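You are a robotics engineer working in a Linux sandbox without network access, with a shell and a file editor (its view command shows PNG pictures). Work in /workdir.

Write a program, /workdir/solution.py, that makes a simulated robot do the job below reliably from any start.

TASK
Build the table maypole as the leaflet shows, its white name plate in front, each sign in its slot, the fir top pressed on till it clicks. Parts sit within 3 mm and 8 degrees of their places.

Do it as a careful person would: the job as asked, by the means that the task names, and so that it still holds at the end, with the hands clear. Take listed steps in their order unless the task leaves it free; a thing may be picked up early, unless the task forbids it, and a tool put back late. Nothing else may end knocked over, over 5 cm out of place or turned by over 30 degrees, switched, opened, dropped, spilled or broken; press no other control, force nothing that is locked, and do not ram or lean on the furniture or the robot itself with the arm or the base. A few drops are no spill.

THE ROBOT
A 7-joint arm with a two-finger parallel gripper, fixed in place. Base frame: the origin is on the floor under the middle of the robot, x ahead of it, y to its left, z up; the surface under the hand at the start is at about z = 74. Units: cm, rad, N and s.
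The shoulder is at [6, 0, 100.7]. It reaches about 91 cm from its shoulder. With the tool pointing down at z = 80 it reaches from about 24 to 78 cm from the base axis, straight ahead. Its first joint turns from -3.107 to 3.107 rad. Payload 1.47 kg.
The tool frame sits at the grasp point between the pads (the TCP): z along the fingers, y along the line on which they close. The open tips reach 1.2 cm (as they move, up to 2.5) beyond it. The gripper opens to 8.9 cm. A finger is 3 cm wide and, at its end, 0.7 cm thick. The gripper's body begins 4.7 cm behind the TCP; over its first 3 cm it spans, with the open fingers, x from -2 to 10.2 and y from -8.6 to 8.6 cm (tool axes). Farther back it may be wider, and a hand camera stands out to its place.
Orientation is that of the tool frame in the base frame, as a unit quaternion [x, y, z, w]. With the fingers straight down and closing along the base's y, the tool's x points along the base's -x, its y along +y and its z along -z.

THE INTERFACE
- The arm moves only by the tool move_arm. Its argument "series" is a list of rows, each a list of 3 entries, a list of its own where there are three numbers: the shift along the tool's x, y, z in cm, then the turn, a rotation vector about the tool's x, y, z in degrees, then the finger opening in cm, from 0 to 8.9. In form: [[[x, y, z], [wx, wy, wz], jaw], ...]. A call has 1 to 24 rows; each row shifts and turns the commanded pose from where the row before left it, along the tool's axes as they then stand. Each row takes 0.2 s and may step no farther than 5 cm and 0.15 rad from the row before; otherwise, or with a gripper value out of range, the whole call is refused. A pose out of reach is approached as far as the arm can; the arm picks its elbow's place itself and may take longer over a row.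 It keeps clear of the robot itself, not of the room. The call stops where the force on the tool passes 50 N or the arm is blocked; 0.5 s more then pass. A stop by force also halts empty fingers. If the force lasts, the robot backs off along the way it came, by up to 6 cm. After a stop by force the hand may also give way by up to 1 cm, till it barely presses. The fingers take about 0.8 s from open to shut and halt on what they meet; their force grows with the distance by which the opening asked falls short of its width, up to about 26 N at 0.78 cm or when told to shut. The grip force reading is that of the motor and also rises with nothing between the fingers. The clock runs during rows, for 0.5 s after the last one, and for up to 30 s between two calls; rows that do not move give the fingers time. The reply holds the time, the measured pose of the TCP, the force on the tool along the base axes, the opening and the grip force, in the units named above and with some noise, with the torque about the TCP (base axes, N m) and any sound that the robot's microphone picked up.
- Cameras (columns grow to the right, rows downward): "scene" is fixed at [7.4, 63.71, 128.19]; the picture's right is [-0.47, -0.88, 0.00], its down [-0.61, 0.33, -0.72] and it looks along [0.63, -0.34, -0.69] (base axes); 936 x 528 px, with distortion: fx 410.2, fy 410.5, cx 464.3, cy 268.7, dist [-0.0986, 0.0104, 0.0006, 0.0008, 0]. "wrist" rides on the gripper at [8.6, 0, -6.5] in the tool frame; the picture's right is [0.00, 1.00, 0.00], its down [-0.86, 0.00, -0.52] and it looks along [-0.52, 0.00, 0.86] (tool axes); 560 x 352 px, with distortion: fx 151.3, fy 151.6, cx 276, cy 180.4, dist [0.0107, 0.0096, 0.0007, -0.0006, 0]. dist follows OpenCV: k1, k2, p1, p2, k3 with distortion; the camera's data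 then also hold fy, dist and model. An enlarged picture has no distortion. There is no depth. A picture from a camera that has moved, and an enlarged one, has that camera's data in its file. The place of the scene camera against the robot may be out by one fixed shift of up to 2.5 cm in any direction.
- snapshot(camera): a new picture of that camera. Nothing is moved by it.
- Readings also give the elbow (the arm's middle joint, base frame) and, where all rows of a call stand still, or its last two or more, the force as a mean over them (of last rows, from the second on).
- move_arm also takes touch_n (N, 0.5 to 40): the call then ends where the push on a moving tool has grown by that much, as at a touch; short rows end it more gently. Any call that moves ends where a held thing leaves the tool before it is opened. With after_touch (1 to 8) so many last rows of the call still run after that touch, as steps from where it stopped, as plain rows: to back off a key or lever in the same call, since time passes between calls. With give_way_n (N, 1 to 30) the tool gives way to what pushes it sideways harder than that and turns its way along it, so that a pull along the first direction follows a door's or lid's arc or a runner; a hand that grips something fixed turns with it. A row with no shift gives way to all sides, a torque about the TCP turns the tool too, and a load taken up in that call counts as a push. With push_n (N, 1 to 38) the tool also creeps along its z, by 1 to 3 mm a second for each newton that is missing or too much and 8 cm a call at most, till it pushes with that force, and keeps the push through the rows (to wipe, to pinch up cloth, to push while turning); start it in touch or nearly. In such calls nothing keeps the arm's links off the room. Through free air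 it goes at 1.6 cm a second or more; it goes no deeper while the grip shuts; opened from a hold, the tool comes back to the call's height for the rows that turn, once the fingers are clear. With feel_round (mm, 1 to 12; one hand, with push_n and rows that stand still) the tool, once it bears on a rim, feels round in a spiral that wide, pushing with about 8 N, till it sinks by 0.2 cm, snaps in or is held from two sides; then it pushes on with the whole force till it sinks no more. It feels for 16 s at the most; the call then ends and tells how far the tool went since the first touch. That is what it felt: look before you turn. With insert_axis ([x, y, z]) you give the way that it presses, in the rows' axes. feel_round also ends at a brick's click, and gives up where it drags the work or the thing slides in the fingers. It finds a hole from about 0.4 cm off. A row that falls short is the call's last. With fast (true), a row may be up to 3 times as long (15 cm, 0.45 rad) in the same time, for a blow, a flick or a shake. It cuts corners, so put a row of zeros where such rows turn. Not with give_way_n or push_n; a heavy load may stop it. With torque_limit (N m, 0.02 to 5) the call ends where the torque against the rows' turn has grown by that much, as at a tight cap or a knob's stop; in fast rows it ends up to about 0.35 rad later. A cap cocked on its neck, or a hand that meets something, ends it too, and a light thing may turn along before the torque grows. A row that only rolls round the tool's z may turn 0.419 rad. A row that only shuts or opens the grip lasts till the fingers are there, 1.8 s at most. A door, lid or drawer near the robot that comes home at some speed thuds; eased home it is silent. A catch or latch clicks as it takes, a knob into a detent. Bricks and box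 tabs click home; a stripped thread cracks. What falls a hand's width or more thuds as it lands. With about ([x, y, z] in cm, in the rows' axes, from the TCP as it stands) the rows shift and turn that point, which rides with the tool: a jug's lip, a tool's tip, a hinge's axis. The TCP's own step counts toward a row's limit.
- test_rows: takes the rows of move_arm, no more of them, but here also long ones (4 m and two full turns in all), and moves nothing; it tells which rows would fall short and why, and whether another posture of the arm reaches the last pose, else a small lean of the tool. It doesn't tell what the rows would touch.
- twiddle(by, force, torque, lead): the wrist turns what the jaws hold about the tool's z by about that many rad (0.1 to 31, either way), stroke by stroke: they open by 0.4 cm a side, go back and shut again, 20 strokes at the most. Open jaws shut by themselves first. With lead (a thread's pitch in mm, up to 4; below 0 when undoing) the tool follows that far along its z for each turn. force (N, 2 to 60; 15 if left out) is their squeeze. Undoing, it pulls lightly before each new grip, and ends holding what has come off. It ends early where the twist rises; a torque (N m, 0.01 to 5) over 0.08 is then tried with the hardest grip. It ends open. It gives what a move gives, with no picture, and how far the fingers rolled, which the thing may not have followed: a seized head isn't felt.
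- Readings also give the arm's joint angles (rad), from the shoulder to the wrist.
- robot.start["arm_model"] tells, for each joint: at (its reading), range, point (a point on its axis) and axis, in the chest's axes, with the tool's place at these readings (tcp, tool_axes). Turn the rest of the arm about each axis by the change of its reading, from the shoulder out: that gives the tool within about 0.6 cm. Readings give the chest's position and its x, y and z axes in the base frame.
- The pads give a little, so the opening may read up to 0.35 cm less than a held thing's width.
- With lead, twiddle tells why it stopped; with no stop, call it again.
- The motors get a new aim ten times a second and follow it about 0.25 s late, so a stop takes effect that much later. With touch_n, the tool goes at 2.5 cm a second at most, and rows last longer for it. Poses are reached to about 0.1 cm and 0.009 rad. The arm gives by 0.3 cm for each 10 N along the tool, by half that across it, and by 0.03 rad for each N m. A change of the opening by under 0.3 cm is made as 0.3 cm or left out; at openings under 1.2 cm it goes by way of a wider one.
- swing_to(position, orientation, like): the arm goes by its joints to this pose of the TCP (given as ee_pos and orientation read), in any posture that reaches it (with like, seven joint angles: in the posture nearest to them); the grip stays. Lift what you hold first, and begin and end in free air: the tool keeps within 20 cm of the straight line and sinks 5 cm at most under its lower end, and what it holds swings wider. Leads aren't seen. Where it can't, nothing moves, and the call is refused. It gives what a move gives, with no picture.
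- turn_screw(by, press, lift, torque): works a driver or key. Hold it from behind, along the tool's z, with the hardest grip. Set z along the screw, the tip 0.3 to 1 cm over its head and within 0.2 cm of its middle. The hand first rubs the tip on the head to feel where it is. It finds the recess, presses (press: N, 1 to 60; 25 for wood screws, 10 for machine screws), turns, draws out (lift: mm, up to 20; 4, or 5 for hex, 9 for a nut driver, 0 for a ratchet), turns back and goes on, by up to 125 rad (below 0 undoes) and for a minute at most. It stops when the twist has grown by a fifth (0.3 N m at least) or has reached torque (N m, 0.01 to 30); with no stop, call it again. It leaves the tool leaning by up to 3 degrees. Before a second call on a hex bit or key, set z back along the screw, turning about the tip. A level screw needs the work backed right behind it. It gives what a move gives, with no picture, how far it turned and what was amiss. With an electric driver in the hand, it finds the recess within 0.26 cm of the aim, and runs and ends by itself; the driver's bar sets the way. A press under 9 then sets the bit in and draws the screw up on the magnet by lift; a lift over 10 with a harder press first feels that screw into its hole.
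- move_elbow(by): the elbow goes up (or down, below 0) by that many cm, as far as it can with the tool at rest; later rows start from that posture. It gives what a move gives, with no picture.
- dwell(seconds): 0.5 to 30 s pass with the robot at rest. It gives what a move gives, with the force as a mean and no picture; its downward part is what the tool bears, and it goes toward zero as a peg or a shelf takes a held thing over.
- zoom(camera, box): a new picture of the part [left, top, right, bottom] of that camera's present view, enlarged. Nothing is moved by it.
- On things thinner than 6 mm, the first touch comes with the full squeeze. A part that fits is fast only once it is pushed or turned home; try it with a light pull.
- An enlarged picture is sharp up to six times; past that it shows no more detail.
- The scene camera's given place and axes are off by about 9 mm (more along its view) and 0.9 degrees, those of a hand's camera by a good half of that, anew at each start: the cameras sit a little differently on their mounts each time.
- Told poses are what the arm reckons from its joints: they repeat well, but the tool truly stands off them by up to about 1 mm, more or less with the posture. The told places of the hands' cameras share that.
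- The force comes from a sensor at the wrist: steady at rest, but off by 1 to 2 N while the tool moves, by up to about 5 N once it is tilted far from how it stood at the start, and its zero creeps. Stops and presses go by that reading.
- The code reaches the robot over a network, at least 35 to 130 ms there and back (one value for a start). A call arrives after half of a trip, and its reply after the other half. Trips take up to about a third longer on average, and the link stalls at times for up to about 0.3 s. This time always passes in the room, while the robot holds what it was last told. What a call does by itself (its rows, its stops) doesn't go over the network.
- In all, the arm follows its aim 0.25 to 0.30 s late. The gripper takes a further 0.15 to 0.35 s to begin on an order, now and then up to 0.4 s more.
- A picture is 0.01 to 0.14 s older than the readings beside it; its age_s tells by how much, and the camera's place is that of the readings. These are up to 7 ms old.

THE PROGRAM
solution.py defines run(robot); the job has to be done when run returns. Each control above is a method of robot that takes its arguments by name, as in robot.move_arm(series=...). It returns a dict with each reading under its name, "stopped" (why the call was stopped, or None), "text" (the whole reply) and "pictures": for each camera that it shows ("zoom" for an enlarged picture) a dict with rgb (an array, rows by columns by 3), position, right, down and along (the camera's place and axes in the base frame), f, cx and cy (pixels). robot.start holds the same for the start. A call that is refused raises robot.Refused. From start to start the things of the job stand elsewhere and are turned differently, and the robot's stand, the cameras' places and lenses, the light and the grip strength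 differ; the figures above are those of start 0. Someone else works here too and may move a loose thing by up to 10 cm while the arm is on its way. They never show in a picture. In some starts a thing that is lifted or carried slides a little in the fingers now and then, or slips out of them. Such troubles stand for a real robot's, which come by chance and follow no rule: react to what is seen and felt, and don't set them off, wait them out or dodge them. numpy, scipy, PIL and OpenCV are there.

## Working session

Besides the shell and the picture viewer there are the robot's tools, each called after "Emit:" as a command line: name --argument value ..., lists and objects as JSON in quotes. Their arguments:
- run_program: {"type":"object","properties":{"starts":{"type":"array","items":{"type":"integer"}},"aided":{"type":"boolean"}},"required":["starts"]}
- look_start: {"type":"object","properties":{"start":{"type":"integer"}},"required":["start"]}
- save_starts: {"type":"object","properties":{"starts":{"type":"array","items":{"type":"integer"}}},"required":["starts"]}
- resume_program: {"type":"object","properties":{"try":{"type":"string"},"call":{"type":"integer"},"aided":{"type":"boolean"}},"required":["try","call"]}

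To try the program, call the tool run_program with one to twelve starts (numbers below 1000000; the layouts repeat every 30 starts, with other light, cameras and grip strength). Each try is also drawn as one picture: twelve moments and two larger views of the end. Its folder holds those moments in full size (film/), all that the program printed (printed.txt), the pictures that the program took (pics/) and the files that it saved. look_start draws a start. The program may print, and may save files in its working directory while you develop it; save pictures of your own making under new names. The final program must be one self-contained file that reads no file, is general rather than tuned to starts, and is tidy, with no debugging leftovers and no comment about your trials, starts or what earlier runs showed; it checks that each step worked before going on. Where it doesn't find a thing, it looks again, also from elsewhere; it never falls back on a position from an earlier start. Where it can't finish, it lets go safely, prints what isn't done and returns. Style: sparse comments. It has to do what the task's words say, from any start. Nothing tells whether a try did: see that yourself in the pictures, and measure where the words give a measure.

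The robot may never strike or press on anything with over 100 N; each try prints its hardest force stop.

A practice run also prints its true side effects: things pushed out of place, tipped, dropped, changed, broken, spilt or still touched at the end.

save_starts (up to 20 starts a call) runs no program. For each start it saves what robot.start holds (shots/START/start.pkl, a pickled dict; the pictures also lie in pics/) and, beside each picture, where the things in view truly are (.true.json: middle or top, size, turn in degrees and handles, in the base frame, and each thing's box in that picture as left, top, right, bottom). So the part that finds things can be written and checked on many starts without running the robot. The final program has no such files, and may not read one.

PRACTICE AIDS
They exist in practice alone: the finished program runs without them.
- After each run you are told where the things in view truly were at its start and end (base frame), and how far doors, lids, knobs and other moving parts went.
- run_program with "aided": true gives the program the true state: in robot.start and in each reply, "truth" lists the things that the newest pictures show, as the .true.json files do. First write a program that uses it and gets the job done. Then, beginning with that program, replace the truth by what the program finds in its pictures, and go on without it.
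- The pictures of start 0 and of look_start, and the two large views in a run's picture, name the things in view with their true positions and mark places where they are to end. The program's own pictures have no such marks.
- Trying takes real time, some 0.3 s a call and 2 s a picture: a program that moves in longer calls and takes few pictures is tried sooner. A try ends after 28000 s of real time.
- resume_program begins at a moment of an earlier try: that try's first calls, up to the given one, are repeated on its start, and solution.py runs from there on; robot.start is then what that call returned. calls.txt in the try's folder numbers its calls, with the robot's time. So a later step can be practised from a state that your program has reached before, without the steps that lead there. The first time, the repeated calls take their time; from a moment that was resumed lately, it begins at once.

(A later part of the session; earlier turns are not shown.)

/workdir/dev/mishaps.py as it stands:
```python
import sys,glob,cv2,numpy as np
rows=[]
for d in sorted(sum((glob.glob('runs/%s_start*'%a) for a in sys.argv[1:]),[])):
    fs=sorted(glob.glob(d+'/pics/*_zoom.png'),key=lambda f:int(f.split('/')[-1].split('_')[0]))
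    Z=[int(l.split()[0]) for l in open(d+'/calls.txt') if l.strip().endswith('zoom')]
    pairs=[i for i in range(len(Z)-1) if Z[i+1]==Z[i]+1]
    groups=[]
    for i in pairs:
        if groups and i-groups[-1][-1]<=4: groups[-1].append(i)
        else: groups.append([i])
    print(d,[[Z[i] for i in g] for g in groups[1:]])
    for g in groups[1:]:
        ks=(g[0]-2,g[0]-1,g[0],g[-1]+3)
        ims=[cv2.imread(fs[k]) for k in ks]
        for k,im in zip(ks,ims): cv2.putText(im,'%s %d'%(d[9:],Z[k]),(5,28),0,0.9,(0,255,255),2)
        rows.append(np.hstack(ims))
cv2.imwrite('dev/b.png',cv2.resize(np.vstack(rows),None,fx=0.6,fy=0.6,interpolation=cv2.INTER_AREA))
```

View /workdir/dev/a.png

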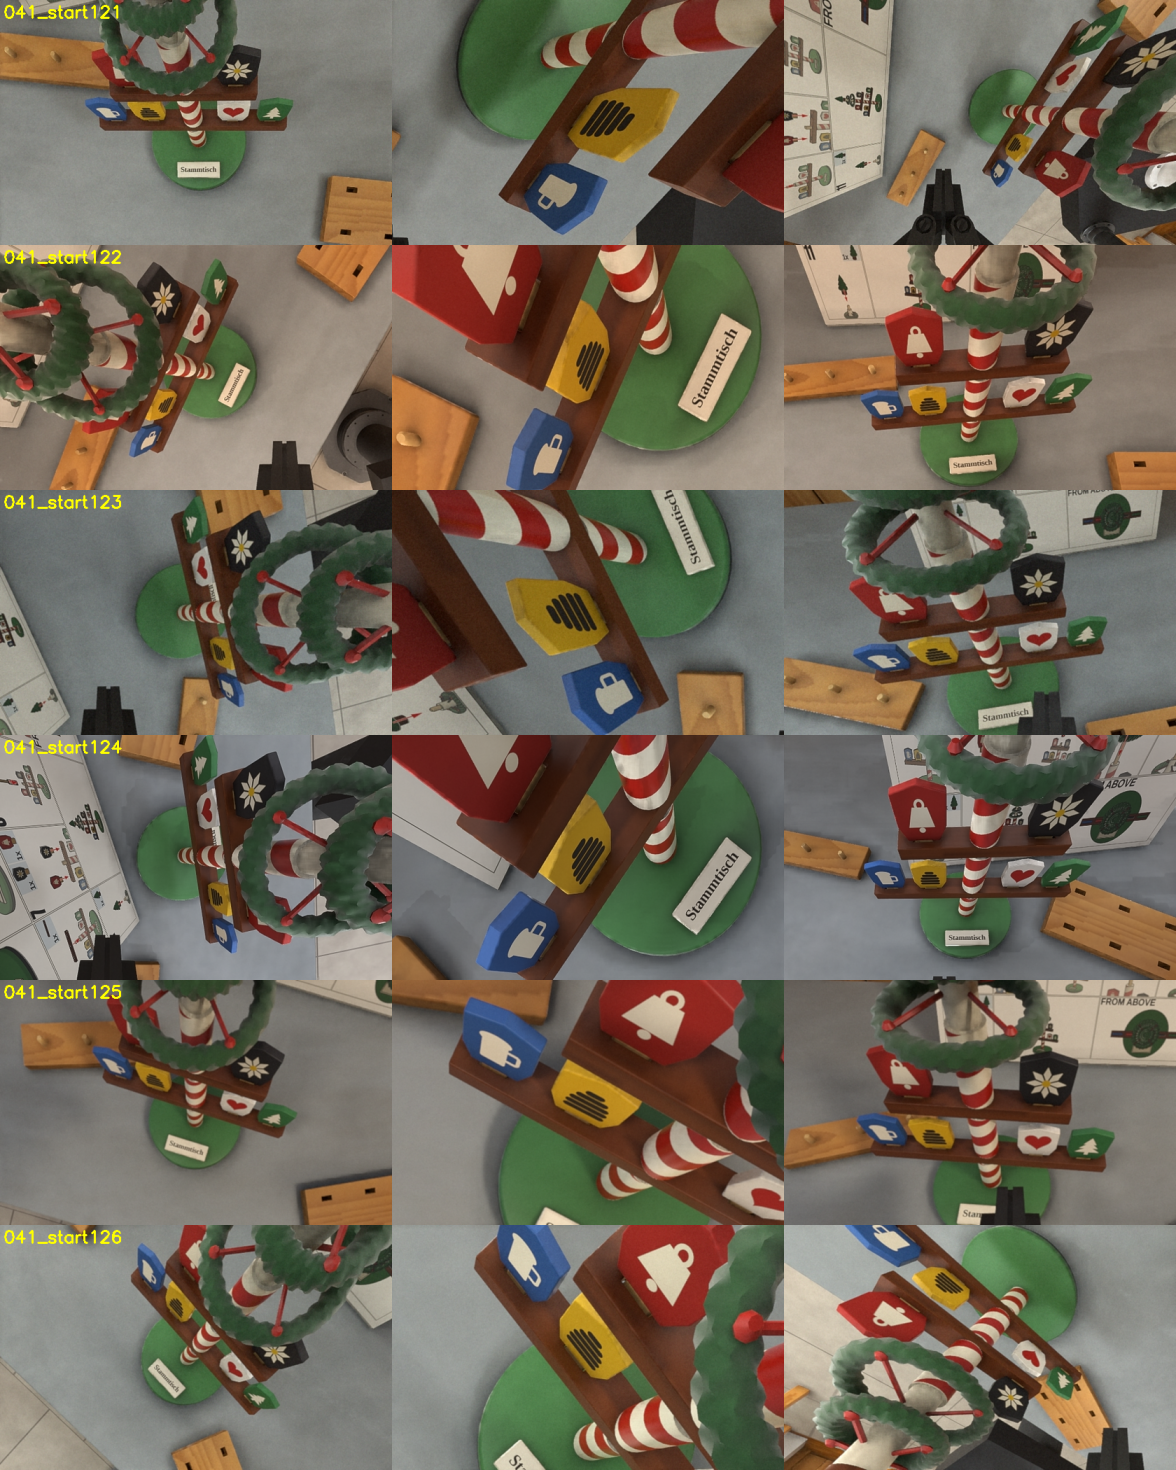

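View /workdir/dev/b.png

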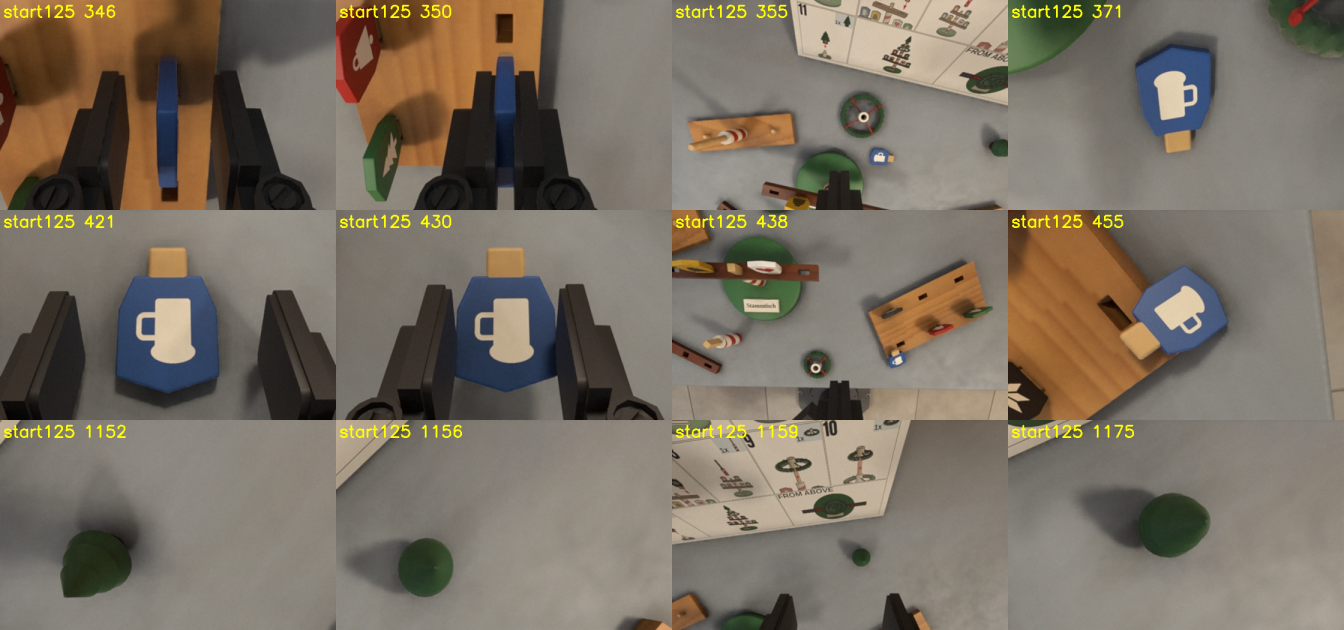

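View /workdir/runs/041_start125/film.png

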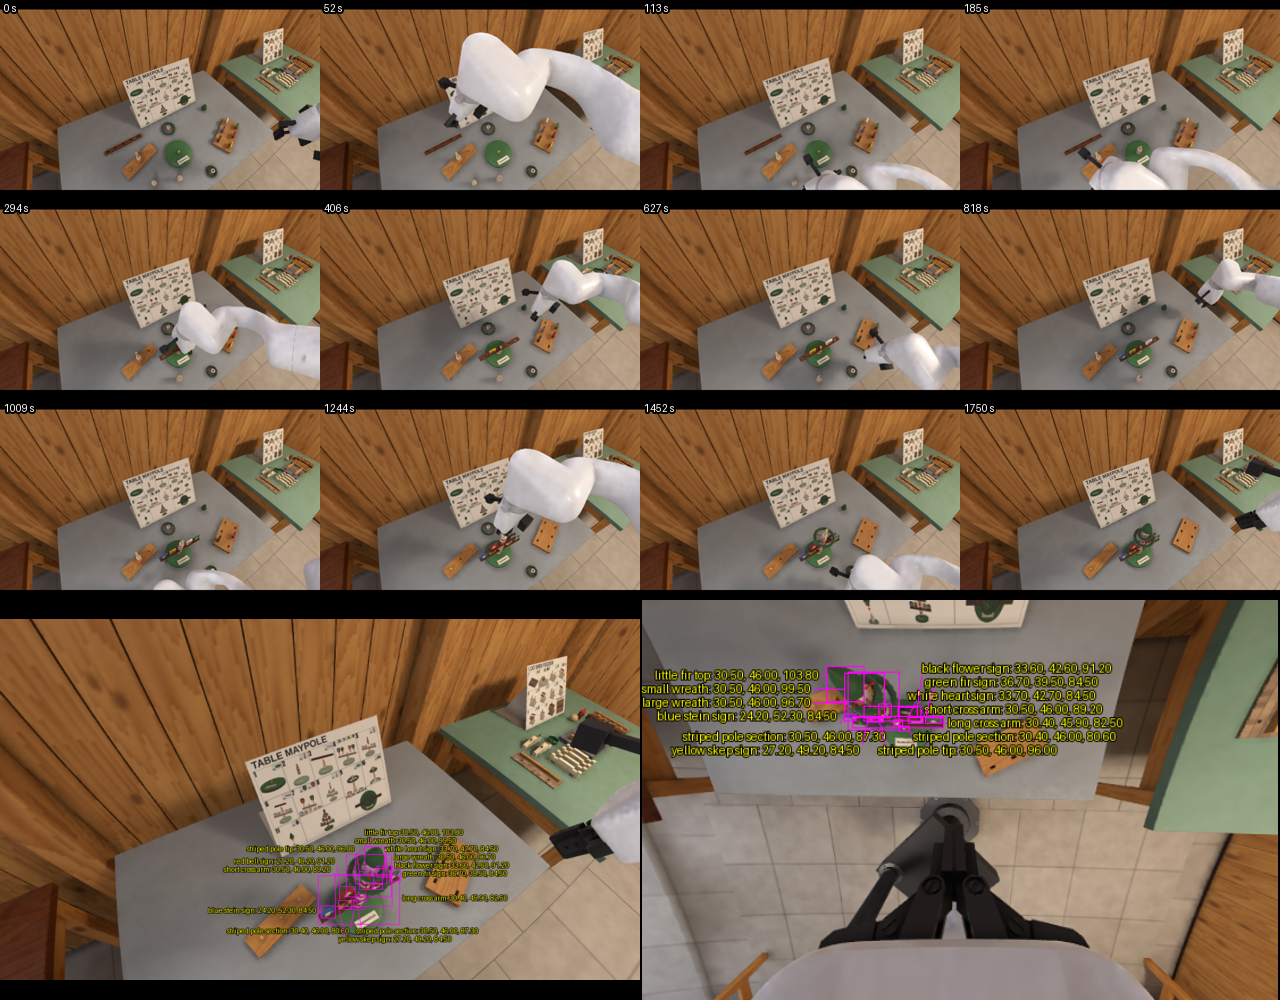

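```bash
cd /workdir && cmp solution.py dev/final_040.py && cmp solution.py runs/041_start126/solution.py && echo same; python3 dev/lint.py; echo ---; grep -n -E "open\(|imwrite|imread|np\.load|np\.save|pickle|truth|import |time\.sleep" solution.py; echo ---; grep -n "#" solution.py | head -60; echo ---; grep -n -i "click" solution.py; echo ---; grep -n "print(" solution.py; for d in runs/040_* runs/041_*; do echo "$d: $(cat $d/printed.txt | cut -c1-90 | tr '\n' '|')"; done
```

```text
same
---
7:import itertools
8:from collections import namedtuple
10:import cv2
11:import numpy as np
12:from scipy.optimize import least_squares
13:from scipy.sparse.csgraph import dijkstra
14:from scipy.spatial import ConvexHull, cKDTree
15:from scipy.spatial.transform import Rotation
---
21:BERTH = 0.45  # kept from tall things, which tip over unfelt
22:CAMERA = np.array([8.6, 0.0, -6.5])  # in the tool's frame
23:LEVERS = np.array([55, 55, 30, 45, 25, 28, 12.0])  # about how far the hand goes for a rad of each joint
24:DICE = np.random.default_rng(0)  # so that a plan that failed is not simply repeated
43:# ---------------------------------------------------------------- geometry
196:# ---------------------------------------------------------------- shapes
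387:    shape.cloud[:, 0] *= 0.85  # a sign yields a little in its slot
417:# ---------------------------------------------------------------- the kit
419:# The pads close on point, reach depth beyond it and stay above floor; only a final hold serves to set the part.
420:# The hand comes from the part's top, or from where the turn side takes the top.
477:    holds = [Hold((0, 0, 2.4), 1.8, 0.55, 1.8, all_round(16)[1::2]),  # on the flats of the hub
514:# Once found, the tip is followed without its stripes and the holder with its slots.
518:# The leaflet's steps: the part, the step that brought the part it goes on (0 is the foot, None the sign holder),
519:# its seat on that part, and how far it slides in.
545:# ---------------------------------------------------------------- seeing
663:    # a rounded edge shows a little inside the sharp one
744:        shaded = 0.6 * (colours == WHITE) * view.colours[BARE, v, u]  # white in the shade is as grey as the table
780:# ---------------------------------------------------------------- finding
861:    return score - 0.1 * (kind in ARMS and lean(T) > 0.8)  # a cross arm looks much the same on its side
895:    if kind in SIGNS:  # its outline is nearly round
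1022:# ---------------------------------------------------------------- moving
1113:        if len(self.load) > 1:  # it is better carried over the table than over its edge
1222:# ---------------------------------------------------------------- planning grips
1224:# tool is the tool's pose in the part's frame; out leads to where the hand comes from.
1369:    hands = []  # with their lowest point at the origin
1430:# ---------------------------------------------------------------- keeping track of the things
1705:# ---------------------------------------------------------------- handling the parts
1771:        if self.hold.width > 0.8:  # a sign that is held by its faces shows only its edge
1883:# ---------------------------------------------------------------- building
2045:        missed = before and tab_shows(before, look_at_tab(), self.in_hand)  # a cross arm tips too easily to be felt
2123:            part.pose = guesses[0]  # it gets a second look before it is pulled off again
2186:            if step.kind in (SHORT_ARM, LARGE_WREATH):  # these will be in the way of what is under them
---
1140:        self.clicked = False
1149:        self.clicked |= any(sound in str(reply.get('heard')) for sound in ('snap', 'click'))
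1931:        """Whether a part on its seat has clicked or is lined up, whichever it needs."""
1933:            return self.arm.clicked
2021:        arm.clicked = False
2067:        """Presses the part down with the tips of the shut fingers, ever harder, till it clicks."""
2079:            if arm.clicked or not moved or arm.force[2] > 43 or start[2, 3] - arm.hand[2, 3] > 1.2:
---
2112:                print('Trying again:', mishap)
2180:                    print('Going on, though %s.' % lost)
2212:        print('Stopped: %s.' % trouble)
2214:    print('Not in place: %s.' % ', '.join(undone) if undone else 'The maypole is built.')
2218:        print('The hand is not clear: %s.' % trouble)
runs/040_start117: The maypole is built.|
runs/040_start118: Trying again: the yellow skep sign slid in the fingers|Trying again: the green fir sign slid in the fingers|Trying again: the short cross arm is not in the fingers as it should be|Trying again: the large wreath is no longer where it was|The maypole is built.|
runs/040_start119: The maypole is built.|
runs/040_start120: The maypole is built.|
runs/040_start134: Trying again: stopped in row 14: the held thing left the tool; the commanded pose is now t|Trying again: stopped in row 3: the held thing left the tool; the commanded pose is now th|The maypole is built.|
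runs/040_start140: The maypole is built.|
runs/041_start121: The maypole is built.|
runs/041_start122: The maypole is built.|
runs/041_start123: The maypole is built.|
runs/041_start124: The maypole is built.|
runs/041_start125: Trying again: the white heart sign slid in the fingers|Trying again: stopped in row 14: the held thing left the tool; the commanded pose is now t|Trying again: stopped in row 5: the held thing left the tool; the commanded pose is now th|Trying again: the short cross arm slid in the fingers|Trying again: the pole tip slid in the fingers|Trying again: the fir top is no longer where it was|The maypole is built.|
runs/041_start126: Trying again: the green fir sign slid in the fingers|Trying again: the green fir sign slid in the fingers|Trying again: the red bell sign slid in the fingers|The maypole is built.|
```

```bash
cd /workdir && python3 dev/mishaps.py 040
```

```text
runs/040_start117 []
runs/040_start118 [[544, 548, 552], [831, 835, 839]]
runs/040_start119 []
runs/040_start120 []
runs/040_start134 [[139, 143, 147], [650, 654, 658]]
runs/040_start140 []
```

View /workdir/dev/b.png

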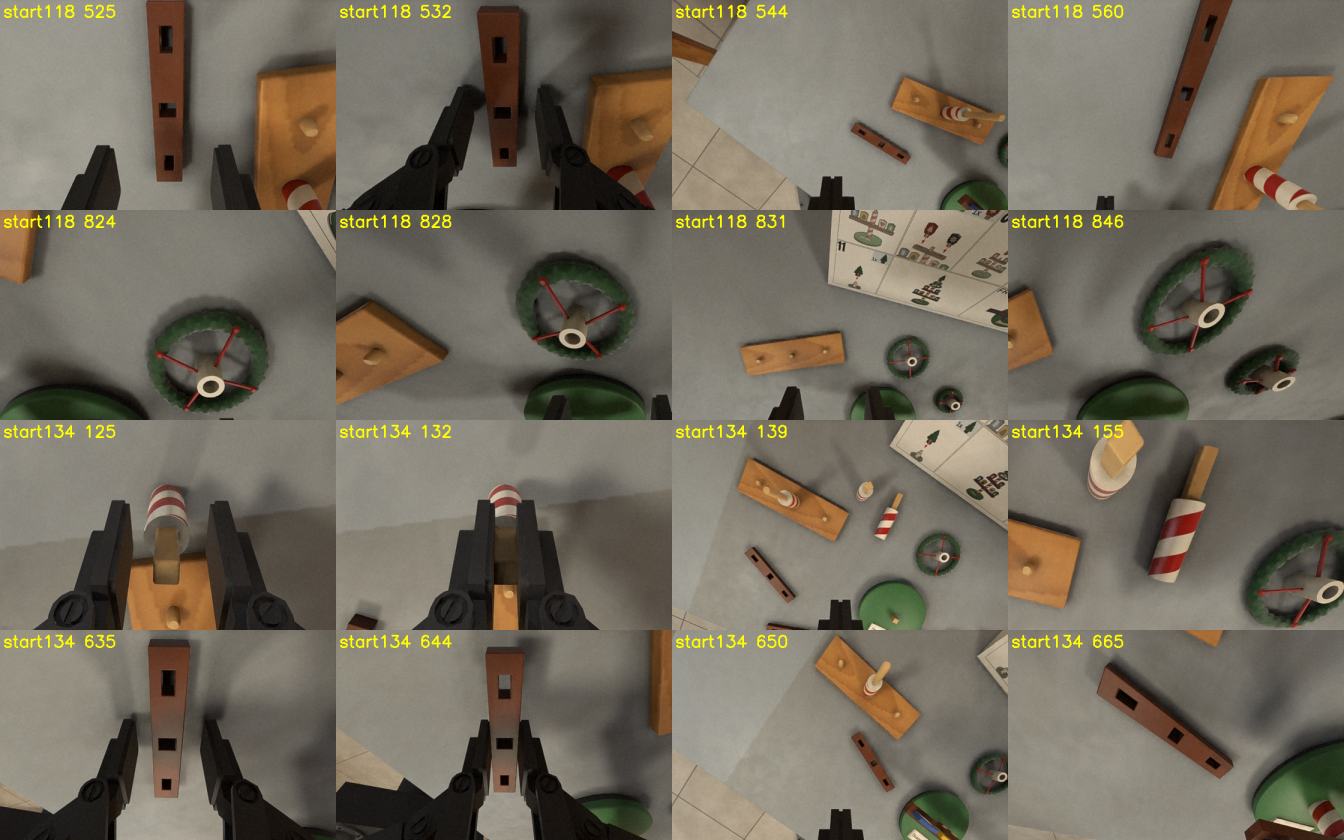

